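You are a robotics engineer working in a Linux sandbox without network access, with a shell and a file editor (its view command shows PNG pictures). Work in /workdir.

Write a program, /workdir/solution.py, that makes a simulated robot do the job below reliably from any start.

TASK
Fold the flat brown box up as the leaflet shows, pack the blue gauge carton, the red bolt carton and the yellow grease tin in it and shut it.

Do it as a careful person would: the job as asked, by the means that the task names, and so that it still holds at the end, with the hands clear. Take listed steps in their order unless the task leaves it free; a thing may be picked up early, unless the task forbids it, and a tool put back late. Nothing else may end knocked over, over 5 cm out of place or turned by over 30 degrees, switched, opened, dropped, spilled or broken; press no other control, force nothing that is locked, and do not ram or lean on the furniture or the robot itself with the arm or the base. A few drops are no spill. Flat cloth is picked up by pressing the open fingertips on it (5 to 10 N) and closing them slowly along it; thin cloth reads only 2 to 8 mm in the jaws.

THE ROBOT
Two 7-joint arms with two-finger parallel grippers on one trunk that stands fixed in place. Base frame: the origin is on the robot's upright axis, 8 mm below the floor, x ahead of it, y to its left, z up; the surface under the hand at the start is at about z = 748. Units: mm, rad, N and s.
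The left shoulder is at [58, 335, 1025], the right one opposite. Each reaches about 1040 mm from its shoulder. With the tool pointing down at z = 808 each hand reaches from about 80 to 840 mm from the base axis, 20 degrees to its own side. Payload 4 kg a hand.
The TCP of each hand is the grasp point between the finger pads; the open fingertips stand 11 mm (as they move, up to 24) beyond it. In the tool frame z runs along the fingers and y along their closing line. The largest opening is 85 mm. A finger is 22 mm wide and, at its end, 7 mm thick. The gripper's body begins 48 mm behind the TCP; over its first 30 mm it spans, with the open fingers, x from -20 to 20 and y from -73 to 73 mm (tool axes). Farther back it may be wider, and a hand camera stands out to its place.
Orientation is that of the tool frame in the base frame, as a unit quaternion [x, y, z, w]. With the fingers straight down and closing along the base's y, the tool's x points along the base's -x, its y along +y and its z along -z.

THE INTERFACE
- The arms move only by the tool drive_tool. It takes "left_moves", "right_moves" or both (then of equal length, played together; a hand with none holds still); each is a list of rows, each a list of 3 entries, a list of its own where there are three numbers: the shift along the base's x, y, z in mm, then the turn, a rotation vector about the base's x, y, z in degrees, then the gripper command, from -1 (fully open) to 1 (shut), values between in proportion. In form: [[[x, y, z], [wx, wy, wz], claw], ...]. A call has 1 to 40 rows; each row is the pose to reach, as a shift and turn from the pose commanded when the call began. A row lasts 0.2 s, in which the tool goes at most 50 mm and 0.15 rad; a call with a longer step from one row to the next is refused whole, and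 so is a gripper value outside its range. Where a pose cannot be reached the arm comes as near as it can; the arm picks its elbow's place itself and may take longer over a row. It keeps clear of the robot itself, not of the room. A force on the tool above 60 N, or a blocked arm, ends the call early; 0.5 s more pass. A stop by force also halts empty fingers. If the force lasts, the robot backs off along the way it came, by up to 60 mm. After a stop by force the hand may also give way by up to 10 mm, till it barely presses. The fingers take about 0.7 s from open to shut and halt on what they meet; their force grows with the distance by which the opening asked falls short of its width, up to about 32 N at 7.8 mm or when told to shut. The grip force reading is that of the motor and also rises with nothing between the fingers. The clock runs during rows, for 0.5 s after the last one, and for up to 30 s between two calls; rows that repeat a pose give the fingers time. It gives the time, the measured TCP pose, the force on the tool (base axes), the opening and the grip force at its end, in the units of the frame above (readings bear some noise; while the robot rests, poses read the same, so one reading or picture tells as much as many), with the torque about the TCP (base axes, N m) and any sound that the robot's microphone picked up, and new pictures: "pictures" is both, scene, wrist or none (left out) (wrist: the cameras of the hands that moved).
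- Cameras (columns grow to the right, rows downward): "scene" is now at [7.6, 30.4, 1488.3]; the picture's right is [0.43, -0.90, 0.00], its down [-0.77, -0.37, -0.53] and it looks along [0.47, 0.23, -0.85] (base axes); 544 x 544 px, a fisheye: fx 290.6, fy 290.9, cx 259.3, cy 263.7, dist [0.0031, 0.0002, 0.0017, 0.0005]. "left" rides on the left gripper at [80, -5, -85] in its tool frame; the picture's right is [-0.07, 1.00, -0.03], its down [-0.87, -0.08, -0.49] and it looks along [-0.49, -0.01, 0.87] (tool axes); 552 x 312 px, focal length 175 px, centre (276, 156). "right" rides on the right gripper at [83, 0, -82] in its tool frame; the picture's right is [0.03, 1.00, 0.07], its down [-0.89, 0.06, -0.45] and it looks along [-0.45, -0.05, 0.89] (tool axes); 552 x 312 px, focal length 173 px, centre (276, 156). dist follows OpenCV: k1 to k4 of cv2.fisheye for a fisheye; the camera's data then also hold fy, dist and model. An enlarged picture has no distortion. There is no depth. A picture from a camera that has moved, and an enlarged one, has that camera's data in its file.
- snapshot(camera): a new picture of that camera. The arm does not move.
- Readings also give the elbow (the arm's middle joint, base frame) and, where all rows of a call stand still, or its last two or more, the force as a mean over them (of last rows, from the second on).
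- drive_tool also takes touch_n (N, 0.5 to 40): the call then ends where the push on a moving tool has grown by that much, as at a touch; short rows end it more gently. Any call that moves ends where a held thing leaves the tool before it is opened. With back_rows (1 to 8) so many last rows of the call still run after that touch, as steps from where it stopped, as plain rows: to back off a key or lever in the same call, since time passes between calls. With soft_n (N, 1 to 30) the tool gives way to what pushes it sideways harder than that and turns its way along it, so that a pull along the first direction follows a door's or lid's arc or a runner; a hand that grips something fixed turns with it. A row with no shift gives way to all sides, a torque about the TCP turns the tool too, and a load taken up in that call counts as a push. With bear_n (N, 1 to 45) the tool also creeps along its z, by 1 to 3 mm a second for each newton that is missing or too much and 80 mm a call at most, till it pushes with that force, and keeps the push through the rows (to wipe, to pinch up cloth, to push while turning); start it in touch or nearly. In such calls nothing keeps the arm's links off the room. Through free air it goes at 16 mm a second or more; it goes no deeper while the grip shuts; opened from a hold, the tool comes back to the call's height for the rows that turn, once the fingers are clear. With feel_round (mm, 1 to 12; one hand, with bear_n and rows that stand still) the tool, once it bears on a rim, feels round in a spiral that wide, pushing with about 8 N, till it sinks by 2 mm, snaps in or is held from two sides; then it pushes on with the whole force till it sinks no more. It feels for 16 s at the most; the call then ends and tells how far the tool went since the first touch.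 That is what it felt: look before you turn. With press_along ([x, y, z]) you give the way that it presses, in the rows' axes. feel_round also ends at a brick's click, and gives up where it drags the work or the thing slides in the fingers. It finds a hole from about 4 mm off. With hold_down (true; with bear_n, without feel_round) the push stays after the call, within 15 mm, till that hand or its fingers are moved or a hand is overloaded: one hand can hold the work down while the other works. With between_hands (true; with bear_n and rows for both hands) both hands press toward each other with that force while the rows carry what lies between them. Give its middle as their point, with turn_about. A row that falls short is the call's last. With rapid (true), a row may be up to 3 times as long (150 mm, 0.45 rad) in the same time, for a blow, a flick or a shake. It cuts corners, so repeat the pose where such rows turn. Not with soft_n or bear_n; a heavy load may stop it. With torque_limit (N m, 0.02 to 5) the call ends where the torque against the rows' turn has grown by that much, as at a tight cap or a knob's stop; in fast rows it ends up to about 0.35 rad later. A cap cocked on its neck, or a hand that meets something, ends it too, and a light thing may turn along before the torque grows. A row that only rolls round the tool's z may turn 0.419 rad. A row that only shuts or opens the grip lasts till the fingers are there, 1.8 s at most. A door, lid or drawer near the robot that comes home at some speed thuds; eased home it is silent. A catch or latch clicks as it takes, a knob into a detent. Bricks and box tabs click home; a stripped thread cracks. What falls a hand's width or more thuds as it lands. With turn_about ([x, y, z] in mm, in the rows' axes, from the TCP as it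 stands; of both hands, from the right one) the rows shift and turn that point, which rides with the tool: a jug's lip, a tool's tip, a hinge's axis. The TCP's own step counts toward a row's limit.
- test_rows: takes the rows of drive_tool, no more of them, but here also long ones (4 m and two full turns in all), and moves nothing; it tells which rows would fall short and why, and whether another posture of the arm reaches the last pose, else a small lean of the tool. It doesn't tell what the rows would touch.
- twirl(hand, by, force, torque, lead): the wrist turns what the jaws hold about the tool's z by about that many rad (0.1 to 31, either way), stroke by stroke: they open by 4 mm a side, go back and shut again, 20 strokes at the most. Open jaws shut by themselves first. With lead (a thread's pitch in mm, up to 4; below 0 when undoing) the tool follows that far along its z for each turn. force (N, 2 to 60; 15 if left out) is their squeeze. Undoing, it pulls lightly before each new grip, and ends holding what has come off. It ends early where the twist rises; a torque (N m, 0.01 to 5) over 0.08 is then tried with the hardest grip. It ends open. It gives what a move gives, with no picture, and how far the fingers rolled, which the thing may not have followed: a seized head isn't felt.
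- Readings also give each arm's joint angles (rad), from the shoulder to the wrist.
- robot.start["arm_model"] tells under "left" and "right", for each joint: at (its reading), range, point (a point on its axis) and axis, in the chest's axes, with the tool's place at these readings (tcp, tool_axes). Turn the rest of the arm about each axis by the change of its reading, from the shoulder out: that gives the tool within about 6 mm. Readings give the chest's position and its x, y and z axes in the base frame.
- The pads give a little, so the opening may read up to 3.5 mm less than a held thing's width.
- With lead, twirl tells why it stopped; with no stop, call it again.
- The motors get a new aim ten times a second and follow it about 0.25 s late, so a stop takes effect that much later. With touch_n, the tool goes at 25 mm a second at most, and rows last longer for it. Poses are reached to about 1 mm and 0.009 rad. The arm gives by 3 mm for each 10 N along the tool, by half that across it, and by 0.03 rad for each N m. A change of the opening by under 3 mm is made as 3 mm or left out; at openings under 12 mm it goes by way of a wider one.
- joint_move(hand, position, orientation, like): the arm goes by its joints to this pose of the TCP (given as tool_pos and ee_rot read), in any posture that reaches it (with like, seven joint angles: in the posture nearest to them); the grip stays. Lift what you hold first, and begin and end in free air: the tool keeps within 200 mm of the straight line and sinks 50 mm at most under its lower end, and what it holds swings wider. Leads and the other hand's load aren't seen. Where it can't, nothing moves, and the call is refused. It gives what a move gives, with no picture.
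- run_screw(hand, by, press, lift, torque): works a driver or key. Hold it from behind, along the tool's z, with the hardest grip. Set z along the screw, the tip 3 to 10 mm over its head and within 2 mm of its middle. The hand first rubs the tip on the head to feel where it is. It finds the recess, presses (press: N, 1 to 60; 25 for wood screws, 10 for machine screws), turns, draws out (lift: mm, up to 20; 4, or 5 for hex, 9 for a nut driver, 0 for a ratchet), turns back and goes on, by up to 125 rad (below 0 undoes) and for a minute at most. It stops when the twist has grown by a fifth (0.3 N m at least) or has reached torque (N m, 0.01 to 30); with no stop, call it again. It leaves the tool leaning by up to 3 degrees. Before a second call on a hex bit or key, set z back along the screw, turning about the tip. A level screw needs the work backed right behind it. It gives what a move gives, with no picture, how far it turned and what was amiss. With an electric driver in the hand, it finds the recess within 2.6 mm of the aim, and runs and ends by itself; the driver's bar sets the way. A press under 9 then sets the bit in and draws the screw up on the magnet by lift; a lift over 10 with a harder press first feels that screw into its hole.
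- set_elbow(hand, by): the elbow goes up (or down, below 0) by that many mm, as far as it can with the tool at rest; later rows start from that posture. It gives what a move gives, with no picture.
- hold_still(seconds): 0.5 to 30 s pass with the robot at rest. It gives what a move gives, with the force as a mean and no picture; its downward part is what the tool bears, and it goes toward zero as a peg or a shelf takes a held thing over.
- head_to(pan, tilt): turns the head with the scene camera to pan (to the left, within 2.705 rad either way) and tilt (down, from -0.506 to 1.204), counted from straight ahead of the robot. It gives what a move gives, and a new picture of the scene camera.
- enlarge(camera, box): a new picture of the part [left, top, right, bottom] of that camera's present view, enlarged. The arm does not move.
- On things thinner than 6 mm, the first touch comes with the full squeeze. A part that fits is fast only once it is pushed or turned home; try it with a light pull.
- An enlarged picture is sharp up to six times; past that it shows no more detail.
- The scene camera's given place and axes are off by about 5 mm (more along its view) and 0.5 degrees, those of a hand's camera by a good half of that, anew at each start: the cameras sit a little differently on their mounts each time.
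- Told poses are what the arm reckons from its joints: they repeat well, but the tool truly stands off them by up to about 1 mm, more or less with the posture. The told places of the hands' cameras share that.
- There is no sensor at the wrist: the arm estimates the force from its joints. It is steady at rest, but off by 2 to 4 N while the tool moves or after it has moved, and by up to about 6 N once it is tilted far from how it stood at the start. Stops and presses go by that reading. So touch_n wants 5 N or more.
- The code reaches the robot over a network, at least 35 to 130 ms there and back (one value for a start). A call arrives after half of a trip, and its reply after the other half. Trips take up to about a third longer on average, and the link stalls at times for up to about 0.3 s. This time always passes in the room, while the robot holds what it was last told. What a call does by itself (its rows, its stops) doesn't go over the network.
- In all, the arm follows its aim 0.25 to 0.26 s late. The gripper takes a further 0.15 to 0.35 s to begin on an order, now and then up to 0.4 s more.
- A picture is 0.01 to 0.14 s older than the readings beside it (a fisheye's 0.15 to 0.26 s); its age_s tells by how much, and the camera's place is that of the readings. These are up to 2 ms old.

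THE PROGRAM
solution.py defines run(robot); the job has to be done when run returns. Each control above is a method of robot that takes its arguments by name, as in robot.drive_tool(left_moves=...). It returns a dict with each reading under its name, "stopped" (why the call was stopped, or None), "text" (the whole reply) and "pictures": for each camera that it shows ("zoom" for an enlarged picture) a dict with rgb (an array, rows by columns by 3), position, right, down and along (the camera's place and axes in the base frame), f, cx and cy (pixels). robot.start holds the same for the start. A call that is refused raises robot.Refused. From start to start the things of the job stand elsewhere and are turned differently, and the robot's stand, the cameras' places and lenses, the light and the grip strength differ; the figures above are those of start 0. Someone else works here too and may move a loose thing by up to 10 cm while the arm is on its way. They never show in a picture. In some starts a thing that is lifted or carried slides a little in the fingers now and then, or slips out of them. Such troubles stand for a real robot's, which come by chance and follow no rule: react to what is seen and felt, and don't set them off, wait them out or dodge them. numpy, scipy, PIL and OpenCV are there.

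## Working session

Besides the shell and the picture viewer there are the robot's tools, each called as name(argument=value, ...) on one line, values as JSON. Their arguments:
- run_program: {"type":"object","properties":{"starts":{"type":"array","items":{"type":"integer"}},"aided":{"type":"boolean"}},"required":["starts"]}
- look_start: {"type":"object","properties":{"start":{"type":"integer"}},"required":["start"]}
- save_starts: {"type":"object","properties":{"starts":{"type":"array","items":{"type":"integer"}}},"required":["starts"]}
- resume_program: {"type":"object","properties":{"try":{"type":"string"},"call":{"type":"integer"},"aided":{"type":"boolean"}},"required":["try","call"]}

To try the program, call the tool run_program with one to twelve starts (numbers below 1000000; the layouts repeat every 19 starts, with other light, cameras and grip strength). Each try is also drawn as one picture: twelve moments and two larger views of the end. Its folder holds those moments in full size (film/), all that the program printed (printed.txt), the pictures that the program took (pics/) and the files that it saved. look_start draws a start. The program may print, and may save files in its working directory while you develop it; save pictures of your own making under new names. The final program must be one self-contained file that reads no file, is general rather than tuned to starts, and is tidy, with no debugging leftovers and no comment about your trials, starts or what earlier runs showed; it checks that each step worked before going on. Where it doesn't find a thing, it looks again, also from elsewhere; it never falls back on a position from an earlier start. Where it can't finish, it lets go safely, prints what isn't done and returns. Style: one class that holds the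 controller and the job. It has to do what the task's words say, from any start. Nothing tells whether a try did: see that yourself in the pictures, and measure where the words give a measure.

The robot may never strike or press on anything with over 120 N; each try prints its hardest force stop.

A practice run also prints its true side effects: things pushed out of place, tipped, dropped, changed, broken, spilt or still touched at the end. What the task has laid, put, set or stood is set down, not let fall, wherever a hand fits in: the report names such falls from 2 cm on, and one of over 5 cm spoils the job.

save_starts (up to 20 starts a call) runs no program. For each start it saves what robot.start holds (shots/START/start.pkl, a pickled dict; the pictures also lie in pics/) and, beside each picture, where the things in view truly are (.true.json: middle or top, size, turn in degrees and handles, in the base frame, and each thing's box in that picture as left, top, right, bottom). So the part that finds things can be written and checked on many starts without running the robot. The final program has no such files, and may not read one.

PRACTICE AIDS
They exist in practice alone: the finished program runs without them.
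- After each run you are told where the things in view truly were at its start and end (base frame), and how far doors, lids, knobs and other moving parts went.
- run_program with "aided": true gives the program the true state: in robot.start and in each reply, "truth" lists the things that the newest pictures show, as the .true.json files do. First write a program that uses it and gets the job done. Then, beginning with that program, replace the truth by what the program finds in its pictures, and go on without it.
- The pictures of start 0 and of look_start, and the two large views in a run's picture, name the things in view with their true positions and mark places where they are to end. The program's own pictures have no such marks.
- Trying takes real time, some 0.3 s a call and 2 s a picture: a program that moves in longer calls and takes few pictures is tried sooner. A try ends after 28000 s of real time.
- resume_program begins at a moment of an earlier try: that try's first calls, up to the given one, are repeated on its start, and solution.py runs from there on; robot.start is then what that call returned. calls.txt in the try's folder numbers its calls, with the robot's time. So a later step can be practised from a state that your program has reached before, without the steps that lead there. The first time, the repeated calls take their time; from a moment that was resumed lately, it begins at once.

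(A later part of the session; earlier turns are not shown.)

```bash
cd /workdir && cat src/p3_fold.py
```

```text
    # ------------------------------------------------------------------ getting ready

    def ensure(self, what, action, done, tries=3):
        """Does an action, again if need be, until it runs through and a check shows that it has worked."""
        for attempt in range(tries):
            trouble = None
            try:
                action(attempt)
            except RuntimeError as error:
                trouble = error
            if done() and not trouble:
                return
            print(f"{what}: {trouble or 'not yet done'}")
            if self.holder and self.reading[f"{self.holder}_ft_force"][2] < 20:
                self.bear_down()
        raise RuntimeError(f"could not {what}")

    def find_blank(self):
        self.park_both()
        for sideways in (0, 300, -300):
            middle = WORK_AREA + (0, sideways, 0)
            self.scene = self.call("head_to", pan=float(np.arctan2(middle[1], middle[0])), tilt=0.98)["pictures"]["scene"]
            view = self.look(middle, 150)
            guesses = self.search_box(view, middle, (240, 320), np.arange(0, 360, 4))[:3]
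            pose, match = max((self.fit_pose(view, guess) for guess in guesses), key=lambda fit: fit[1])
            if match > 0.18:
                self.pose = pose
                self.pose = self.fit_pose(self.look(), pose, (0, 1, 2, 3))[0]
                if np.cos(np.radians(pose[3])) < 0:
                    self.mirror, self.lid_hand, self.front_hand = -1.0, "right", "left"
                return view
        raise RuntimeError("the flat box is not to be seen")

    def feel_bench(self, hand):
        self.fly(hand, ((0, 0, 35), attitude(0), 0), 190)
        if not self.move(hand, [((0, 0, -30), attitude(0), 0)], 12, touch_n=6):
            raise RuntimeError("the blank was not felt")
        sight = self.pose[:3] - self.scene["position"]
        self.pose[:3] += sight / sight[2] * (self.tip(hand)[2] - BOARD + 0.4)

    def lay_out(self):
        """Takes the blank by its near side and slides it to where both hands can work on it."""
        goal = self.choose_place(self.find_blank())
        end = -1 if self.mirror * wrap(self.pose[3], 180) > 0 else 1
        hand, holder = (self.lid_hand, self.front_hand)[::end]
        self.feel_bench(hand)
        self.calibrate(hand)
        goal[2] = self.pose[2]

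        def slide(attempt):
            self.hold_loose(holder, -25 * end, attitude(0, 40, -90 * end))
            self.pinch(hand, self.pry(hand, "near side", (-SIDE_X, 30 * end), 180, 90 * end, WALL, attempt), WALL, 82, 70)
            if not self.has_board(hand):
                raise RuntimeError("the side is not between the fingers")
            self.park(holder)
            swing, pivot = self.mirror * wrap(goal[3] - self.pose[3]), np.array([0, 60, 0])
            shift = self.to_box(self.to_base(pivot, goal)) - pivot
            point, rotation, _ = self.here(hand)
            self.move(hand, [(pivot + part * shift + turn(part * swing) @ (point - pivot), turn(part * swing) @ rotation, 0)
                             for part in np.linspace(0, 1, 16)], 25, touch_n=20)
            self.pose = goal.copy()
            self.hold(holder, -25 * end, attitude(0, 40, -90 * end))
            self.move(hand, [self.here(hand, opening=60)] * 5)

        def arrived():
            self.park_both()
            self.fit_fold(self.track(), "near side")
            return np.linalg.norm((self.pose - goal)[:2]) < 15 and abs(wrap(self.pose[3] - goal[3])) < 5

        self.ensure("slide the blank into place", slide, arrived, 4)
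        self.calibrate(holder)

    def calibrate(self, hand):
        """Sets the cameras right on the blank: a hand camera's error cancels between opposite views."""
        fits = {}

        def look(_):
            for azimuth in (0, 180):
                self.fly(hand, ((0, 50, 190), attitude(azimuth), 85), 190)
                fits[azimuth] = self.fit_pose(self.look_from(hand), self.pose, (0, 1, 2, 3))[0], self.measured(hand)[1]
            self.park(hand)

        self.ensure("measure the blank", look, self.lies_still)
        self.pose[[0, 1, 3]] = (fits[0][0] + fits[180][0])[[0, 1, 3]] / 2
        self.hand_error[hand] += fits[0][1].T @ (self.pose - fits[0][0])[:3]
        self.scene_error = np.eye(3), np.zeros(3)
        view = self.look()
        guess = self.search_box(view, self.pose[:3], (40, 40), [self.pose[3]])[0]
        seen = self.fit_pose(view, guess, (0, 1, 2, 3))[0]
        rotation = turn(self.pose[3] - seen[3])
        self.scene_error = rotation, self.pose[:3] - rotation @ seen[:3]

    # ------------------------------------------------------------------ folding

    @staticmethod
    def across(crease, outward, azimuth):
        """A maker of waypoints in the upright plane across a crease.

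        It takes a point as (outward from the crease, up), the wrist's outward lean and the opening.
        The outer finger's pad is put at that point, or else the place so far inward from that pad.
        """
        def at(point, lean, opening, inward=0.0):
            out, up = np.asarray(point) - polar(opening / 2 - inward, -lean)
            return np.append(crease + polar(out, outward), up), attitude(azimuth, lean, outward), opening
        return at

    def pry(self, hand, name, crease, outward, azimuth, length, attempt):
        """Lifts a flat panel by pressing a pad on its cut edge, so that it stays a finger's way open.

        A first, firm lift leaves the edge just off the bench, where the pad then takes it easily.
        Returns the waypoint maker for the crease as it was felt.
        """
        at = seen = self.across(np.array(crease, float), outward, azimuth)
        if self.folds[name] > 18:
            self.fly(hand, at((length + 12, 25), 3.5, 85))
            return at

        def arc(squeeze, angle):
            return at(polar(length, angle) + (-squeeze, level), 3.5, 85)

        self.fly(hand, at((length - 20, 25), 3.5, 85))
        low = 8 + polar(length, self.folds[name])[1]  # coming from over the panel, no finger lands on an article
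        self.move(hand, [at((out, low), 3.5, 85) for out in (length - 20, length + 14)], 40)
        for squeeze, top in ((11 + 3 * attempt, 33), (6, 55)):
            self.move(hand, [at((length + 8, 3), 3.5, 85)], 50)
            self.touch(hand, [at((length + 8, -4), 3.5, 85)], 5)
            level = np.clip((self.tip(hand) - at((0, 0), 3.5, 85)[0])[2] - 0.5, -2.5, 1)
            if not self.touch(hand, [arc(-6, 0), arc(18, 0)]):
                raise RuntimeError("the panel's edge was not felt")
            error = (self.tip(hand) - seen((length, 0), 3.5, 85)[0])[:2] @ polar(1, outward)
            at = self.across(crease + polar(np.clip(error, -12, 3), outward), outward, azimuth)
            self.move(hand, [arc(squeeze, angle) for angle in [0, 0, *range(0, top, 5)] + [top] * 6], 25)
            self.move(hand, [arc(left, part * top) for left, part in ((4, 0.9), (0, 0.73), (-5, 0.5), (-10, 0.45))], 50)
        return at

    def push_over(self, hand, at, length, angle, lean, opening, lap=10):
        """Gets a pad behind a panel that stands open, lapping its edge, and pushes it to an angle."""
        low = 3 + lean / 8

        def pushing(to):
            edge = polar(length, to) + polar(BOARD / 2, to - 90) + (0, BOARD / 2)
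            out, up = edge - polar(lap, max(to, 90 - lean))
            return at((out, max(up, low)), lean, opening)

        self.move(hand, [at((length + 11, low), lean, opening)] * 3 + [at((length - 3, low), lean, opening)], 50)
        self.move(hand, [pushing(to) for to in [*range(32, angle, 8), angle]], 40)
        return pushing

    def pinch(self, hand, at, length, angle, opening):
        """Takes a panel that stands open between the fingers, at an angle to the bench."""
        self.push_over(hand, at, length, angle, 90 - angle, opening, 20)
        self.move(hand, [at(polar(length - 20, angle) + (0, BOARD / 2), 90 - angle, 0)] * 5, 25)

    def has_board(self, hand):
        return 1.5 < self.reading[f"{hand}_gripper_width"] < 5

    def crease(self, hand, at, length, angle, lean, opening, seconds):
        """Folds a panel that stands open over to an angle, holds it there and lets it spring back."""
        pushing = self.push_over(hand, at, length, angle, lean, opening)
        if seconds:
            self.wait(seconds)
        self.move(hand, [pushing(to) for to in range(angle - 25, int(0.4 * angle), -15)]
                  + [at((85 - 0.4 * angle, 80), 5, opening)], 100)

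    def fold_panel(self, name, crease, outward, length, angle):
        """Folds a side or wing far enough over that it springs back to about upright."""
        hand = self.lid_hand

        def fold(attempt):
            self.crease(hand, self.pry(hand, name, crease, outward, 90, length, attempt), length, angle, 5, 70, 15)

        self.ensure(f"fold the {name}", fold, lambda: self.is_folded(name, hand), 4)

    def is_folded(self, name, hand):
        self.park(hand)
        return self.fit_fold(self.track(), name) >= 68

    def fold_ear(self, side, end):
        """Sweeps an ear inward with the shut fingers, past square; low down, so that its side stays as it is."""
        hand, name = self.lid_hand if end == "back" else self.front_hand, f"{side} {end} ear"
        rotation = attitude(0, 3, 0) if side == "far" else attitude(0, 9, 180)

        def sweep(_):
            way = [((SIDES[side] * (84 - 42 * sin + 15 * cos), ENDS[end] * (EAR_Y + 42 * cos + 13 * sin), 11), rotation, 0)
                   for cos, sin in (polar(1, angle) for angle in range(-20, 141, 10))]
            self.fly(hand, way[0], 80)
            caught = self.move(hand, way, 25, touch_n=14)
            if caught:
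                self.move(hand, [self.here(hand, (SIDES[side] * 8, ENDS[end] * 8, 0))], 50)
                raise RuntimeError("the ear catches")
            self.wait(5)
            self.move(hand, way[:7:-2], 100)

        self.ensure(f"fold the {name} in", sweep, lambda: self.is_folded(name, hand), 4)

    def raise_sides(self):
        self.hold_loose(self.front_hand, -25, attitude(0, 40, -90))
        for side, sign in SIDES.items():
            self.fold_panel(f"{side} side", (sign * SIDE_X, 30), 90 - 90 * sign, WALL, 146)

    def fold_ears(self):
        for side in SIDES:
            self.fold_ear(side, "back")
        self.park(self.front_hand)
        self.track()
        self.hold_loose(self.lid_hand, 50, attitude(0, 30, 90))
        for side in SIDES:
            self.fold_ear(side, "front")

    def curl_front(self, attempt):
        """Creases the front wall's foot, then its top, holding the narrow rim and the inner wall flat in the jaws."""
        hand, foot = self.front_hand, np.array([-WALL - RIM, BOARD / 2])
        at = self.pry(hand, "front wall", (0, INNER_Y), -90, 0, INNER, attempt)

        def pushing(front):
            edge = polar(WALL, front) + polar(RIM, front + 8) + polar(INNER, front + 22) + polar(BOARD / 2, front - 68)
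            return at(foot + edge - polar(12, max(front + 22, 65)), 25, 42)

        def holding(front, top, opening=0, clear=3.5):
            return at(foot + polar(WALL, front) + polar(clear, front + top), 90 - front - top, opening, opening / 2)

        self.move(hand, [at((INNER + 12, 6), 25, 42)] * 3 + [at((INNER - 6, 6), 25, 42)], 50)
        self.move(hand, [pushing(front) for front in (*range(6, 91, 12), *range(78, 29, -12))], 50)
        at = self.across(np.array([0, INNER_Y]), -90, 0)
        self.move(hand, [holding(42, 10, 42)] + [holding(42, 10)] * 5, 40)
        if not self.has_board(hand):
            raise RuntimeError("the inner wall is not between the fingers")
        self.move(hand, [holding(42 - 27 * part, 10 + 96 * part) for part in np.linspace(0, 1, 16)], 25)
        self.wait(8)
        self.move(hand, [holding(24, 84), holding(33, 62)] + [holding(33, 62, 30)] * 4 + [holding(33, 62, 30, 70)], 50)
        self.folds.update({"front wall": 31, "wall top": 51})

    def roll_front(self):
        """The outer finger stands the front wall up while the inner one rolls the rest over the ears."""
        hand, at = self.front_hand, self.across(np.array([50, -END_Y]), -90, 0)
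        way = [at((out, up), lean, opening) for out, up, lean, opening in (
            (100, 22, 40, 50), (60, 30, 40, 50), (25, 33, 40, 50), (12, 36, 40, 50), (3, 38, 40, 50), (3, 26, 40, 50), (3, 26, 30, 45),
            (3, 26, 20, 41), (3, 25, 10, 37), (3, 24, 0, 32), (2, 17, 0, 22), (1.5, 14, 0, 14))]
        self.fly(hand, way[0])
        self.move(hand, way[:3], 40)
        for waypoint in way[3:]:
            self.move(hand, [waypoint], 20)
        for count, height in enumerate((16, 9) * 5):
            opening = max(9.3 - 2 * count, 0)
            self.move(hand, [at((8.6, height), 0, 24)] * 3 + [at((opening / 2 - 3, height), 0, opening)] * 12, 30)
            if 8 < self.reading[f"{hand}_gripper_width"] < 10.2:
                return
        raise RuntimeError("the inner wall does not lie against the front wall")

    def lock_front(self):
        """The lid hand presses the tabs home, while the front hand pinches the double wall and eases off in turns."""
        hand, rotation = self.lid_hand, attitude(90, 24, 120)
        self.release_hold()
        self.fly(hand, ((-60, 70, 90), rotation, 0), 90)
        self.move(hand, [((-60, -67, 66), rotation, 0)])
        self.touch(hand, [((-60, -67, 44), rotation, 0)])
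        self.move(hand, [self.here(hand, (0, 0, -6))], 10)
        for opening in (16, 8) * 4:
            if self.sounds.count("click") >= 2:
                break
            self.move(hand, [self.here(hand, (0, 0, -2))], 10)
            self.set_jaws(self.front_hand, *[opening] * 3)
        self.move(hand, [((-60, -67, 66), rotation, 0), ((-60, 70, 90), rotation, 0)])

    def fold_front(self):
        def fold(attempt):
            if not self.holder:
                self.hold_loose(self.lid_hand, 50, attitude(0, 30, 90))
            view = self.track()
            if attempt and not self.folds["inner wall"]:
                self.fit_fold(view, "front wall", "wall top")
            if self.folds["wall top"] < 48:
                self.curl_front(attempt)
            self.folds.update({"front wall": 80, "wall top": 65, "inner wall": 90})
            self.roll_front()
            self.lock_front()

        def locked():
            self.set_jaws(self.front_hand, 30, 30)
            self.park_both()
            clicked = self.sounds.count("click") >= 2
            if clicked:
                self.folds.update({name: 90 for name in PANELS if "front" in name or "side" in name})
                self.folds.update({"wall top": 82, "inner wall": 98})
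            view = self.track()
            return clicked and self.fit_fold(view, "front wall") > 78

        self.sounds = []
        self.ensure("lock the front wall", fold, locked, 4)
        self.folds["front wall"] = 90

    @staticmethod
    def by_flap(back, lid, flap, opening=0):
        """The hand on the flap, with the back wall and the lid at these folds and the flap at that slope."""
        out, up = polar(WALL, back) + polar(LID, back + lid) + polar(FLAP - 20, flap)
        return (0, END_Y + out, up + BOARD / 2), attitude(0, 90 - flap, 90), opening

    def raise_back(self):
        """Pulls the back wall up by the flap, then lays the lid down again, which tips the tray up."""
        hand = self.lid_hand

        def take_flap(attempt):
            self.pinch(hand, self.pry(hand, "flap", (0, FLAP_Y), 90, 0, FLAP, attempt), FLAP, 60, 25)

        self.park(hand)
        self.track()
        self.hold_loose(self.front_hand, 10, attitude(-90, 27, -90))
        self.ensure("take the lid by its flap", take_flap, lambda: self.has_board(hand), 4)
        self.move(hand, [self.by_flap(back, min(back, 15), max(60, back + 12)) for back in range(0, 91, 6)], 80)
        self.wait(8)
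        self.move(hand, [self.by_flap(back, max(0, back - 66) / 2, max(60, back + 12)) for back in range(84, 47, -6)], 80)
        self.release_hold()
        self.move(self.front_hand, [self.here(self.front_hand, shift) for shift in ((0, -10, 40), (0, -70, 140))])
        self.move(hand, [self.by_flap(back, 0, 60) for back in range(42, -1, -6)], 80)
        if not self.has_board(hand):
            raise RuntimeError("the flap slipped out of the fingers")
        self.folds.update({"back wall": 35, "lid": 7, "flap": 45})
        self.lying = "lid"

    def fold_lid_parts(self):
        """The flap is creased only lightly: its spring is what keeps the lid shut."""
        hand, holder, at = self.lid_hand, self.front_hand, self.across(np.array([0, FLAP_Y]), 90, 0)

        def take_flap(_):
            self.fly(hand, at(polar(FLAP + 15, 58), 28, 36, 18))
            self.move(hand, [at(polar(FLAP - 17, 58), 28, 36, 18)] + [self.by_flap(0, 0, 60)] * 5, 40)

        self.hold(holder, 150, attitude(0, 30, -90), 170)
        self.move(hand, [self.here(hand, opening=20)])
        self.crease(hand, at, FLAP, 100, 15, 40, 0)
        self.park(hand)
        self.track()
        for side, sign in SIDES.items():
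            self.fold_panel(f"{side} wing", (sign * WING_X, 205), 90 - 90 * sign, WING, 162)
        self.ensure("take the lid by its flap", take_flap, lambda: self.has_board(hand))
        self.park(holder)
        self.move(hand, [self.by_flap(back, 0, max(60, back + 50)) for back in range(0, 41, 5)]
                  + [self.by_flap(40, 0, 90, 36)] * 4, 50)
        self.lying = "floor"
        self.park(hand)
```

```bash
cd /workdir && cat src/p4_pack.py; cat dev.py; cat mk.sh; cat ed.py
```

```text
    # ------------------------------------------------------------------ packing

    def views_of_bench(self):
        """One view after another: from the scene camera, then from the hands, which see behind the lid."""
        for shift, half in (((60, 0, 0), 130), ((80, 220, 0), 100), ((80, -220, 0), 100)):
            yield self.look(WORK_AREA + shift, half)
        for hand, y, azimuth in ((self.lid_hand, 190, 90), (self.lid_hand, 60, 90), (self.front_hand, -120, -90)):
            self.fly(hand, ((120, y, 190), attitude(azimuth), 85), 190)
            view = self.look_from(hand)
            self.park(hand)
            yield view

    def survey(self):
        """Where the articles lie that are not yet packed."""
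        wanted, found = [name for name in ARTICLES if name not in self.packed], {}
        for view in self.views_of_bench():
            seen = {name: self.find_article(view, name) for name in wanted}
            found = {**{name: article for name, article in seen.items() if article}, **found}
            if len(found) == len(wanted):
                break
        return found

    def obstacles(self, articles):
        """Points (base frame) along the edges of the box's panels and of these articles' tops."""
        outlines = [self.to_base(corners) for corners in self.panels(self.folds).values()]
        for name, article in articles.items():
            corners = [(-1, -1), (1, -1), (1, 1), (-1, 1)]
            if name.endswith("tin"):
                corners = [polar(1, angle) for angle in range(0, 360, 45)]
            top = [(x * article["length"] / 2, y * article["width"] / 2, ARTICLE_HEIGHT) for x, y in corners]
            outlines.append(article["middle"] + top @ turn(article["heading"]).T)
        return np.concatenate([np.linspace(outline, np.roll(outline, 1, 0), 8).reshape(-1, 3) for outline in outlines])

    @staticmethod
    def room(points, tip, rotation, opening):
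        """How far the fingers, knuckles, body and camera of a hand keep from the points."""
        parts = np.array([[(0, 0, -22), (11, opening / 2 + 13, 23)], [(0, 0, -80), (20, 73, 30)],
                          [(-8, 0, -215), (47, 45, 115)], [(50, 0, -106), (50, 45, 19)]])
        return (np.abs(((points - tip) @ rotation)[:, None] - parts[:, 0]) - parts[:, 1]).max(2).min()

    @staticmethod
    def stretch(hand, tip, rotation):
        """From shoulder to wrist, with the fingertips at a point of the base frame; endless if out of reach."""
        arm = tip - HAND * rotation[:, 2] - SHOULDERS[hand]
        length = np.linalg.norm(arm)
        if not 255 < length < UPPER_ARM + FOREARM - 8:
            return np.inf
        dip = np.degrees(np.arccos((length ** 2 + FOREARM ** 2 - UPPER_ARM ** 2) / (2 * length * FOREARM)))
        forearm = turn(dip, (*polar(1, heading(arm) + 90), 0)) @ arm / length
        return length if forearm @ rotation[:, 2] > np.cos(np.radians(108)) else np.inf

    def plan_grip(self, name, articles):
        """The best way to take an article: (cost, hand, azimuth in the base frame, lean, width)."""
        article, options = articles[name], []
        obstacles = self.obstacles({key: other for key, other in articles.items() if key != name})
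        is_round, tip = name.endswith("tin"), article["middle"] + (0, 0, 9)
        for twist, lean in product(range(0, 360, 15 if is_round else 90), (10, 17, 24, 31, 38)):
            azimuth = twist if is_round else article["heading"] + twist
            lengthwise = not is_round and twist % 180 == 90
            width = article["length" if lengthwise else "width"]
            rotation = attitude(azimuth, lean, azimuth + 180)
            room = self.room(obstacles, tip, rotation, min(width + 15, 85))
            overhead = tip + (*(-110 * rotation[:2, 2]), 170)
            for hand, shoulder in SHOULDERS.items():
                stretch = max(self.stretch(hand, point, rotation) for point in (tip, overhead))
                wound = abs(wrap(azimuth - heading(tip - shoulder)))
                failures = sum(abs(wrap(azimuth - other)) < 40 for other in self.failed_grips[name, hand])
                if np.isfinite(stretch):
                    cost = (stretch / 150 + lean / 12 + wound / 150 + 4 * (lengthwise or lean > 25)
                            + max(0, 10 - room) / 3 + 20 * (room < 0) + failures ** 2)
                    options.append((cost, hand, azimuth, lean, width))
        return min(options, default=None)

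    def grip_gently(self, hand, width, force):
        """Closes a little farther each time until the pads just hold: a full grip crushes a carton."""
        before = 0
        for opening in np.arange(min(width + 5, 81), width - 6, -0.3):
            self.set_jaws(hand, opening + 4, opening)
            if self.reading[f"{hand}_gripper_force"] + before > 2 * force:
                return
            before = self.reading[f"{hand}_gripper_force"]
        raise RuntimeError("the fingers closed on nothing")

    def set_jaws(self, hand, *openings):
        rows = [[[0, 0, 0], [0, 0, 0], float(max(1 - opening / 42.5, -1))] for opening in openings for _ in range(3)]
        self.call("drive_tool", **{f"{hand}_moves": rows})
        self.opening[hand] = min(openings[-1], 85)

    def pick_up(self, name, articles):
        """Checks the article's place from just above it, then grips it. Returns the grip."""
        for _ in range(4):
            grip = self.plan_grip(name, articles)
            if not grip:
                raise RuntimeError(f"the {name} is out of reach")
            _, hand, azimuth, lean, width = grip
            self.park("left" if hand == "right" else "right")
            rotation = self.waypoint((self.pose[:3], attitude(azimuth, lean, azimuth + 180)), 0)[1]
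            before, opening = articles[name], min(width + 15, 85)
            above = self.to_box(before["middle"]) + (0, 0, 50)
            self.fly(hand, (above - 110 * rotation[:, 2], rotation, 85), 180 if self.tip(hand)[2] > 100 else 70)
            self.move(hand, [(above, rotation, 85)] * 2)
            articles[name] = article = self.find_article(self.look_from(hand), name)
            if not article:
                raise RuntimeError(f"the {name} is not where it was")
            turned = 0 if name.endswith("tin") else wrap(article["heading"] - before["heading"], 180)
            if np.linalg.norm(article["middle"] - before["middle"]) < 10 and abs(turned) < 8:
                break
        else:
            raise RuntimeError(f"the {name} does not stay in place")
        width = article["length" if width > before["width"] else "width"]
        rotation, place = turn(self.mirror * turned) @ rotation, self.to_box(article["middle"])
        self.move(hand, [(place + (0, 0, 34), rotation, opening)] * 3, 60)
        low = 5 + 11 * np.sin(np.radians(lean))
        if self.move(hand, [(place + (0, 0, low), rotation, opening)], 15, touch_n=6) and self.tip(hand)[2] > low + 4:
            raise RuntimeError("a finger came down on something")
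        self.grip_gently(hand, width, 2.0 if name in self.gripped else 1.15)
        self.gripped.append(name)
        if name.endswith("tin"):
            self.set_jaws(hand, *[self.opening[hand] - 3.2] * 2)
        return hand, lean > 25 or width > article["width"]

    def set_down(self, hand, height):
        """Lowers the held article until it stands, lets go and lifts the hand."""
        place, rotation, opening = self.here(hand)
        if not self.move(hand, [((*place[:2], height + 8), rotation, opening)], 25, touch_n=6):
            self.touch(hand, [((*place[:2], height - 1.5), rotation, opening)], 5)
        self.load = None
        self.set_jaws(hand, self.reading[f"{hand}_gripper_width"] + 6.5)
        self.move(hand, [self.here(hand, (0, 0, 55))], 80)

    def free_spot(self, name, articles):
        """A bare place beside the tray's far wall, for taking an article anew."""
        others = [self.to_box(articles[key]["middle"])[:2] for key in articles if key != name]
        spots = [np.array([x, y]) for x in (145, 170, 195) for y in range(-120, 121, 20)]
        return max(spots, key=lambda spot: min([np.linalg.norm(spot - other) for other in others] + [105])
                   - 0.3 * spot[0] - 0.02 * np.linalg.norm(spot - self.to_box(articles[name]["middle"])[:2]))

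    def pack_article(self, name, articles):
        hand, awkward = self.pick_up(name, articles)
        start, rotation, opening = self.here(hand)
        self.load = hand, start[2]
        self.move(hand, [self.here(hand, (0, 0, 25))], 40)
        if awkward:
            spot = self.free_spot(name, articles)
            radial = heading(spot - self.to_box(SHOULDERS[hand])[:2])
            long_side = heading(self.axes().T @ np.append(polar(1, articles[name]["heading"]), 0))
            rotation = turn(np.clip(wrap(radial - long_side, 180), -50, 50)) @ rotation
            self.fly(hand, ((*spot, start[2] + 27), rotation, opening), start[2] + 27)
            self.set_down(hand, start[2])
            return
        *slot, azimuth = SLOTS[name]
        rotation = turn(azimuth - heading(rotation[:, 0])) @ rotation
        height = start[2] + 58
        if start[1] > 60:  # round the open lid
            self.fly(hand, ((np.sign(start[0]) * 175, 30, height), self.here(hand)[1], opening), height)
        self.ensure("bring it over the tray", lambda _: self.fly(hand, ((*slot, height), rotation, opening), height),
                    lambda: self.lies_still(10))
        self.set_down(hand, start[2] + BOARD)

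    def in_tray(self, view, name):
        """Whether the article's colour shows on the tray's floor, clear of where the lid's parts go."""
        weights, threshold, (length, width) = ARTICLES[name]
        floor = self.plane((0, 5, BOARD + ARTICLE_HEIGHT), (70, 60), 2)
        coloured = self.sample(view, view["tone"], self.to_base(floor))[..., :2] @ weights > threshold
        return 4 * coloured.sum() > 0.4 * length * width

    def all_packed(self):
        self.park_both()
        view = self.track()
        self.packed = [name for name in ARTICLES if self.in_tray(view, name)]
        return len(self.packed) == len(ARTICLES)

    def pack(self):
        rounds = 0
        while not self.all_packed():
            rounds += 1
            if rounds > 16:
                raise RuntimeError("not in the box: " + ", ".join(name for name in ARTICLES if name not in self.packed))
            articles = self.survey()
            grips = {name: self.plan_grip(name, articles) for name in ARTICLES if name in articles}
            name = min((name for name in grips if grips[name]), key=lambda name: grips[name][0] > 20, default=None)
            if not name:
                continue
            try:
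                self.pack_article(name, articles)
            except RuntimeError as trouble:
                print(f"pack the {name}: {trouble}")
                _, hand, azimuth, *_ = grips[name]
                self.failed_grips[name, hand].append(azimuth)

    # ------------------------------------------------------------------ shutting

    def astride_lid(self, slope, gap=0):
        """The open lid hand with one pad on the lid and the other as a stop behind the back wall."""
        point = polar(70, slope) + polar(BOARD / 2, slope - 90) + (0, WALL + BOARD / 2)
        lean = np.degrees(np.arccos((BOARD / 2 + gap - point[0]) / 80))
        return self.across(np.array([0, END_Y]), 90, 0)(point, lean, 80, 80)

    def swing_lid(self):
        """Brings the lid over until its wings are inside, while the front hand holds the tray by its rim."""
        hand, helper = self.lid_hand, self.front_hand
        front, back = self.across(np.array([0, -END_Y]), -90, 0), self.across(np.array([0, END_Y]), 90, 0)

        def pushing(radius, slope, opening):
            standoff = BOARD / 2 + max(0, 7 * np.sin(np.radians(slope - 130)))
            return back(polar(radius, slope) + polar(standoff, slope - 90) + (0, WALL + BOARD / 2), 50, opening, opening + 7)

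        self.fly(helper, front((-6, 56), 45, 22, 22))
        if not self.touch(helper, [front((-6, 42), 45, 22, 22)], 5) or not self.lies_still():
            raise RuntimeError("the tray is not where it was")
        self.move(helper, [self.here(helper, (0, 0, -6))], 10)
        self.fly(hand, back((200, 70), 50, 0, 7), 190)
        self.move(hand, [back(polar(160, angle), 50, 0, 7) for angle in range(25, 76, 10)] + [pushing(85, 90, 0)], 80)
        self.move(hand, [pushing(75, 105, 30), pushing(75, 120, 60), pushing(76, 132, 80), pushing(77, 142, 80),
                         self.astride_lid(147, 3)], 30)

    def tuck_flap(self):
        """The front hand bends the flap in behind the front wall while the lid comes down."""
        hand, helper = self.lid_hand, self.front_hand
        front = self.across(np.array([0, -END_Y]), -90, 0)

        def on_flap(slope, flap, radius):
            y, z = polar(LID, slope) + polar(radius, slope + flap) + polar(BOARD / 2, slope + flap - 90)
            give = flap / 9  # of the arm and the back wall
            return front((-(2 * END_Y + give + y), z + WALL + BOARD / 2), 45, 34, 41)

        self.move(helper, [front((-3, 58), 45, 22, 22), front((35, 70), 45, 22, 29), front((35, 100), 45, 34, 41)], 60)
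        self.move(hand, [self.astride_lid(153, 1), self.astride_lid(159)], 25)
        self.move(helper, [on_flap(159, flap, 28) for flap in (25, 40, 55, 70, 85, 98)], 25)
        for asked, *finger in ((165, 163, 101, 28), (169, 165, 101, 25), (171, 166, 100, 22), (173, 168, 96, 18)):
            self.drive({hand: [self.astride_lid(asked)], helper: [on_flap(*finger)]}, 25)
        entered = self.tip(hand)[2] < self.astride_lid(173)[0][2] + 8
        self.move(helper, [front((60, 90), 45, 34, 41)], 80)
        if entered:
            self.move(hand, [self.astride_lid(177, 2)] + [self.astride_lid(182, 3)] * 10, 15)
        self.move(hand, [self.astride_lid(175, 6), self.astride_lid(160, 10)], 30)
        if not entered:
            raise RuntimeError("the flap stands on the front wall")

    def shut(self):
        def close(_):
            self.swing_lid()
            self.tuck_flap()

        def stays_shut():
            self.park_both()
            self.wait(3)
            if self.fit_fold(self.look(), "lid", "back wall") + self.folds["back wall"] > 150:
                self.folds.update({"back wall": 88, "lid": 92, "flap": 88})
            return 174 <= self.fit_fold(self.track(), "lid") + self.folds["back wall"] <= 186

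        self.ensure("shut the lid", close, stays_shut)

    # ------------------------------------------------------------------ the job

    def run(self):
        steps = [
            ("lay the blank out", self.lay_out),
            ("raise the sides", self.raise_sides),
            ("fold the ears in", self.fold_ears),
            ("roll and lock the front wall", self.fold_front),
            ("raise the back wall", self.raise_back),
            ("fold the lid's flap and wings", self.fold_lid_parts),
            ("pack the articles", self.pack),
            ("shut the lid", self.shut),
        ]
        for index, (_, step) in enumerate(steps):
            try:
                step()
            except (RuntimeError, self.robot.Refused) as trouble:
                print(f"Gave up: {trouble}. Not done: {', '.join(name for name, _ in steps[index:])}.")
                with suppress(RuntimeError, self.robot.Refused):
                    self.park_both()
                return
        print("The box is folded, packed and shut.")


def run(robot):
    BoxPacker(robot).run()


# ---------------------------------------------------------------- development wrapper
import pickle, sys, traceback
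SHORT={'left side':'Ls','right side':'Rs','left front ear':'LFe','right front ear':'RFe','left back ear':'LBe','right back ear':'RBe','front wall':'F','wall top':'T','inner wall':'I','back wall':'B','lid':'Lid','left lid wing':'Lw','right lid wing':'Rw','lid flap':'Fl'}
def log(*a):
    with open('log.txt','a') as f: f.write(' '.join(map(str,a)).replace(', ',',')+'\n')
def print(*a): log('!',*a)
r1=lambda v: np.round(np.array(v,float),1).tolist()
def caller():
    f=sys._getframe(2)
    while f.f_code.co_name in('move','drive','touch','call','<lambda>'): f=f.f_back
    return f.f_code.co_name
class Dev(BoxPacker):
    n=0; T={}; old={}; seen=[]
    def call(s,control,**a):
        if s.n>750: raise ValueError('call cap')
        r=super().call(control,**a); s.n+=1
        s.now={t['name']:t for t in r.get('truth',[])}; s.T.update(s.now)
        x=[l for l in r['text'].split('\n') if l and not l.startswith(('left_','right_','left joints','right joints','clock','chest','head','picture','stops so')) and 'times; it' not in l and 'as was asked' not in l and control not in('enlarge','snapshot') and 'bear_n' not in a]
        if x: log('! TXT',s.n,caller(),' '.join(x)[:220])
        return r
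    def ang(s):
        b=s.now.get('flat brown box')
        new={v:f"{s.now['flat brown box '+k]['now']:.0f}".replace('-0','0') for k,v in SHORT.items() if 'flat brown box '+k in s.now}
        if b: new['box']=f"{b['centre']},{b['yaw']},{b['tilt']}".replace('.0','')
        out=' '.join(f'{k}={v}' for k,v in new.items() if s.old.get(k,'0')!=v); s.old.update(new); return out
    def drive(s,ways,speed,**o):
        try: return super().drive(ways,speed,**o)
        finally:
            h=list(ways)[0]; F=lambda h:np.round(s.axes().T@s.reading[h+'_ft_force']).astype(int).tolist()
            log(' ',s.n,caller(),h[0],r1(s.tip(h)),'F',F(h),F('left' if h=='right' else 'right'),'w',s.reading[h+'_gripper_width'],s.reading[h+'_gripper_force'] if s.load else '',s.ang(),'STOP' if s.reading['stopped'] else '',np.degrees(s.reading[h+'_joint angles']).astype(int).tolist() if caller()=='fly' else '')
    def set_jaws(s,h,*w):
        super().set_jaws(h,*w); log(' ',s.n,'jaws',round(w[-1],2),s.reading[h+'_gripper_width'],s.reading[h+'_gripper_force'])
    def err(s,tag):
        b=s.now.get('flat brown box')
        if b and s.lying=='floor': log('*',s.n,tag,r1(s.pose[:3]+[0,0,1.5]-b['centre']),r1(wrap(s.pose[3]-b['yaw'])))
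        else: log('*',s.n,tag,'at',r1(s.pose))
    def track(s):
        v=super().track(); s.err('track'); return v
    def calibrate(s,h):
        super().calibrate(h); s.err('calib'); log('  hand',{h:r1(e) for h,e in s.hand_error.items()})
    def fit_pose(s,v,p,free=(0,1,3)):
        q,m=super().fit_pose(v,p,free); log('  fit',r1(q),round(float(m),2)); return q,m
    def fit_fold(s,v,name,*more):
        a=super().fit_fold(v,name,*more); more and log('* also',[s.folds[m] for m in more]); far,near=('right','left') if s.mirror>0 else ('left','right')
        log('*',s.n,'fold',name,a,s.now.get('flat brown box '+name.replace('far',far).replace('near',near),{}).get('now')); return a
    def find_article(s,v,name,level=0.):
        a=super().find_article(v,name,level); t=s.now.get(name)
        if a and t: log('*',s.n,name.split()[0],r1((a['middle']-t['centre'])[:2]),r1([a['length']-t['size'][0],a['width']-t['size'][1]]),'' if 'tin' in name else r1(wrap(a['heading']-t['yaw'],180)))
        else: log('*',s.n,name.split()[0],a and {k:r1(x) for k,x in a.items()})
        return a
    def choose_place(s,v):
        g=super().choose_place(v); log('* goal',r1(g),'from',r1(s.pose)); return g
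    def pick_up(s,name,articles):
        g=s.plan_grip(name,articles); log('* grip',name,g and (g[1],r1([g[0],*g[2:]]))); return super().pick_up(name,articles)
    def state(s):
        return {k:v for k,v in s.__dict__.items() if k not in('robot','reading','now')}|{'scene':s.scene and {**s.scene,'rgb':np.zeros((544,1))}}
STEPS=['lay_out','raise_sides','fold_ears','fold_front','raise_back','fold_lid_parts','pack','shut']
def staged(name):
    def f(s):
        if STEPS.index(name)<STEPS.index(FIRST) or STEPS.index(name)>STEPS.index(LAST): return
        log('#',name,'call',s.n,'t',s.reading['clock']); open(f'state_{name}.txt','w').write(pickle.dumps(s.state()).hex()); getattr(BoxPacker,name)(s)
    return f
for _n in STEPS: setattr(Dev,_n,staged(_n))
def run(robot):
    d=Dev(robot)
    if STATE: d.__dict__.update(pickle.loads(bytes.fromhex(STATE)))
    try: exp(d) if 'exp' in globals() else d.run()
    except Exception: log('! CRASH',traceback.format_exc()[-900:])
    log('# end',d.n,d.reading['clock'],' '.join(f'{k}={v}' for k,v in d.old.items()))
#!/bin/bash
# mk.sh final | mk.sh [last] | mk.sh RUN first [last]
cat src/p*.py > solution.py
if [ "$1" != final ]; then
  cat dev.py >> solution.py
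  if [[ "$1" =~ ^[0-9] ]]; then d=$(ls -d runs/$1* | head -1); echo "FIRST='$2'; LAST='${3:-shut}'; STATE='$(cat $d/state_$2.txt)'" >> solution.py; grep "^# $2" $d/log.txt
  else echo "FIRST='lay_out'; LAST='${1:-shut}'; STATE=None" >> solution.py; fi
  [ -n "$EXP" ] && cat $EXP >> solution.py
fi
python3 -m py_compile solution.py
import glob
def rep(old,new,count=1):
    hits=[p for p in sorted(glob.glob('src/p*.py'))+['dev.py'] if old in open(p).read()]
    assert len(hits)==1,(hits,old)
    t=open(hits[0]).read(); assert count==0 or t.count(old)==count,(t.count(old),old)
    open(hits[0],'w').write(t.replace(old,new))
def fn(name,new):
    "replace a whole method"
    import re
    for p in sorted(glob.glob('src/p*.py')):
        t=open(p).read(); m=re.search(r'(    @staticmethod\n)?    def '+name+r'\(',t)
        if m:
            e=re.search(r'\n\n(    (def |@|# ---)|\ndef )',t[m.end():]); end=m.end()+e.start()+1 if e else len(t.rstrip('\n'))+1
            open(p,'w').write(t[:m.start()]+new.strip('\n')+'\n'+t[end:] if new.strip() else t[:m.start()]+t[end+1:]); return
    raise KeyError(name)
```

```bash
cd /workdir && cat vt.py t7.py t5.py w.sh t6.py
```

```text
import time
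from lay import *
src=''.join(open(f).read() for f in sorted(glob.glob('src/p*.py')))
exec(src)
def mk(pose=None,folds={},lying='floor'):
    b=BoxPacker.__new__(BoxPacker); b.pose=np.append(WORK_AREA,0.) if pose is None else np.array(pose,float); b.mirror=1; b.lying=lying
    b.folds={**dict.fromkeys(PANELS,0.),**folds}; return b
def draw(b,v,k=1):
    im=cv2.resize(v['rgb'],None,fx=k,fy=k)
    for p in b.project(v,b.to_base(b.edge_pieces(v,b.folds,PANELS).mean(1))): im[np.clip(int((p[1]+.5)*k),0,im.shape[0]-1),np.clip(int((p[0]+.5)*k),0,im.shape[1]-1)]=(0,255,255)
    return im
from vt import *
import re
M=[];W=[]
for f in glob.glob('runs/06[0678]_*/log.txt'):
    L=open(f).read().split('\n')
    for i,l in enumerate(L):
        if re.match(r'\* \d+ track',l):
            a,b=[(eval(x.split()[1]),float(x.split()[2])) for x in L[i-2:i]]; M.append(a[1])
            if np.abs(np.subtract(a[0],b[0])).max()>10: W.append((b[1],a[1]))
print(len(M),np.sort(M)[:25],sorted(W)[-8:],sorted(W,key=lambda w:w[0]/w[1])[-6:])
b=mk([502,19,749.5,-7]); v=b.study(load('runs/068_start54/pics/283_right.png'))
w,t,_=ARTICLES['blue gauge carton']; c=v['tone'][...,:2]@np.float32(w)
ims=[np.clip(c*255,0,255),(c>t)*255,(v['tone'][...,2]>-2.2)*255]
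Image.fromarray(np.uint8(np.hstack([i[100:240,220:350] for i in ims]))).resize((780,280)).save('v.png')
from vt import *
import re,sys
Z={'side':(130,153,19,41),'wing':(115,140,194,216),'front':(-11,11,-204,-170),'flap':(-11,11,289,326),'nside':(-153,-130,19,41),'nwing':(-140,-115,194,216)}
def clear(b,g,T):
    out=[]
    for n in ARTICLES:
        t=T.get(n)
        if not t: continue
        sz=t['size']; c=np.array([polar(1,a) for a in range(0,360,10)]) if 'tin' in n else np.concatenate([np.linspace(p,q,12) for p,q in zip([(-1,-1),(1,-1),(1,1),(-1,1)],[(1,-1),(1,1),(-1,1),(-1,-1)])])
        P=(c*np.array(sz[:2])/2)@turn(t['yaw'])[:2,:2].T+t['centre'][:2]; Q=(P-g[:2])@b.axes(g[3])[:2,:2]
        for k,(x0,x1,y0,y1) in Z.items(): out.append((round(np.hypot(np.maximum(0,np.maximum(x0-Q[:,0],Q[:,0]-x1)),np.maximum(0,np.maximum(y0-Q[:,1],Q[:,1]-y1))).min()),k,n[0]))
        out.append((round(min(-cv2.pointPolygonTest(np.float32(OUT),tuple(map(float,q)),True) for q in Q)),'blank',n[0]))
    return [o for o in sorted(out) if o[0]<22][:3]
for d in sorted(sum([glob.glob(f'runs/{r}_*') for r in (sys.argv[1:] or ('059','060','066'))],[]),key=lambda d:int(d.split('start')[1])%19):
    m=re.search(r'goal (\S+) from (\S+)',open(d+'/log.txt').read()); s=int(d.split('start')[1])%19
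    b=mk(eval(m[2])); b.lid_hand='left'
    if np.cos(np.radians(b.pose[3]))<0: b.mirror=-1; b.lid_hand='right'
    v=b.study(load(sorted(glob.glob(d+'/pics/*_zoom.png'))[0])); g=b.choose_place(v)
    T={**truth(s+38),**truth(s+19),**truth(s)}
    print(s,np.round(g[[0,1,3]]).astype(int).tolist(),'' if np.allclose(g[[0,1,3]],np.array(eval(m[1]))[[0,1,3]],atol=.2) else 'was '+m[1],*[f'{k}:{n}{c}' for c,k,n in clear(b,g,T)])
#!/bin/bash
for d in runs/$1_*; do echo "== ${d#runs/} $(grep -c '^\* grip' $d/log.txt) grips"; grep "^!" $d/log.txt | grep -v "held thing left\|heard: click,click\|folded,packed" | sed 's/approached as far as the arm can: //; s/ (1 is at the shoulder)//' | cut -c1-170 | uniq -c | head -10; done
from vt import *
import re,sys
for d in sorted(sum([glob.glob(f'runs/{r}_*') for r in (sys.argv[1:] or ('059','060','066'))],[])):
    s=int(d.split('start')[1])%19; T={**truth(s+38),**truth(s+19),**truth(s)}; box=None; name=None; out={}; jumps=[]
    for l in open(d+'/log.txt'):
        m=re.search(r'box=(\[.*?\]),(-?\d+)',l)
        if m:
            nb=np.array(eval(m[1])+[int(m[2])],float)
            if box is not None and np.hypot(*(nb-box)[:2])>25 and ' slide ' not in l: jumps.append(l.split()[:2]+[round(np.hypot(*(nb-box)[:2]))])
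            box=nb
        m=re.match(r'\* grip (.*?) \(',l)
        if m: name=m[1]
        m=re.search(r'pick_up . (\[.*?\])',l)
        if m and eval(m[1])[2]<14 and name not in out and name in T:
            p=np.array(eval(m[1])); p[0]*=-1 if s==18 else 1
            out[name]=round(np.linalg.norm((turn(box[3])@p)[:2]+box[:2]-T[name]['centre'][:2]))
    print(d[5:],list(out.values()),jumps)
```

```bash
cd /workdir && ls runs | tail -32; ls runs/068_start54 runs/068_start54/pics | head -120; cat runs/068_start54/pics/283_right.json
```

```text
060_start9
061_start3
062_start12
063_start3
064_start17
065_start5
066_start10
066_start11
066_start14
066_start15
066_start16
066_start21
066_start22
066_start8
067_start11
067_start20
067_start27
067_start30
067_start31
067_start36
067_start37
067_start47
068_start38
068_start42
068_start43
068_start44
068_start45
068_start48
068_start51
068_start52
068_start53
068_start54
runs/068_start54:
calls.txt
film
film.png
log.txt
pics
printed.txt
solution.py
state_fold_ears.txt
state_fold_front.txt
state_fold_lid_parts.txt
state_lay_out.txt
state_pack.txt
state_raise_back.txt
state_raise_sides.txt
state_shut.txt

runs/068_start54/pics:
000_left.json
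000_left.png
000_right.json
000_right.png
000_scene.json
000_scene.png
005_scene.json
005_scene.png
006_zoom.json
006_zoom.png
007_zoom.json
007_zoom.png
012_left.json
012_left.png
015_left.json
015_left.png
018_zoom.json
018_zoom.png
019_zoom.json
019_zoom.png
024_zoom.json
024_zoom.png
060_zoom.json
060_zoom.png
062_right.json
062_right.png
065_right.json
065_right.png
067_zoom.json
067_zoom.png
068_zoom.json
068_zoom.png
073_zoom.json
073_zoom.png
096_zoom.json
096_zoom.png
105_zoom.json
105_zoom.png
112_zoom.json
112_zoom.png
120_zoom.json
120_zoom.png
123_zoom.json
123_zoom.png
128_zoom.json
128_zoom.png
135_zoom.json
135_zoom.png
142_zoom.json
142_zoom.png
143_zoom.json
143_zoom.png
192_zoom.json
192_zoom.png
193_zoom.json
193_zoom.png
198_zoom.json
198_zoom.png
231_zoom.json
231_zoom.png
252_zoom.json
252_zoom.png
271_zoom.json
271_zoom.png
279_zoom.json
279_zoom.png
280_zoom.json
280_zoom.png
283_right.json
283_right.png
285_zoom.json
285_zoom.png
286_zoom.json
286_zoom.png
289_right.json
289_right.png
291_zoom.json
291_zoom.png
292_zoom.json
292_zoom.png
296_right.json
296_right.png
324_zoom.json
324_zoom.png
325_zoom.json
325_zoom.png
328_left.json
328_left.png
351_zoom.json
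351_zoom.png
357_zoom.json
357_zoom.png
358_zoom.json
358_zoom.png
362_right.json
362_right.png
383_zoom.json
383_zoom.png
390_zoom.json
390_zoom.png
391_zoom.json
391_zoom.png
{"position": [753.0, -41.8, 912.1], "right": [0.9951, -0.0993, -0.0025], "down": [-0.0969, -0.9755, 0.1976], "along": [-0.022, -0.1964, -0.9803], "f": 172.4, "cx": 276.0, "cy": 156.0, "age_s": 0.025}
```

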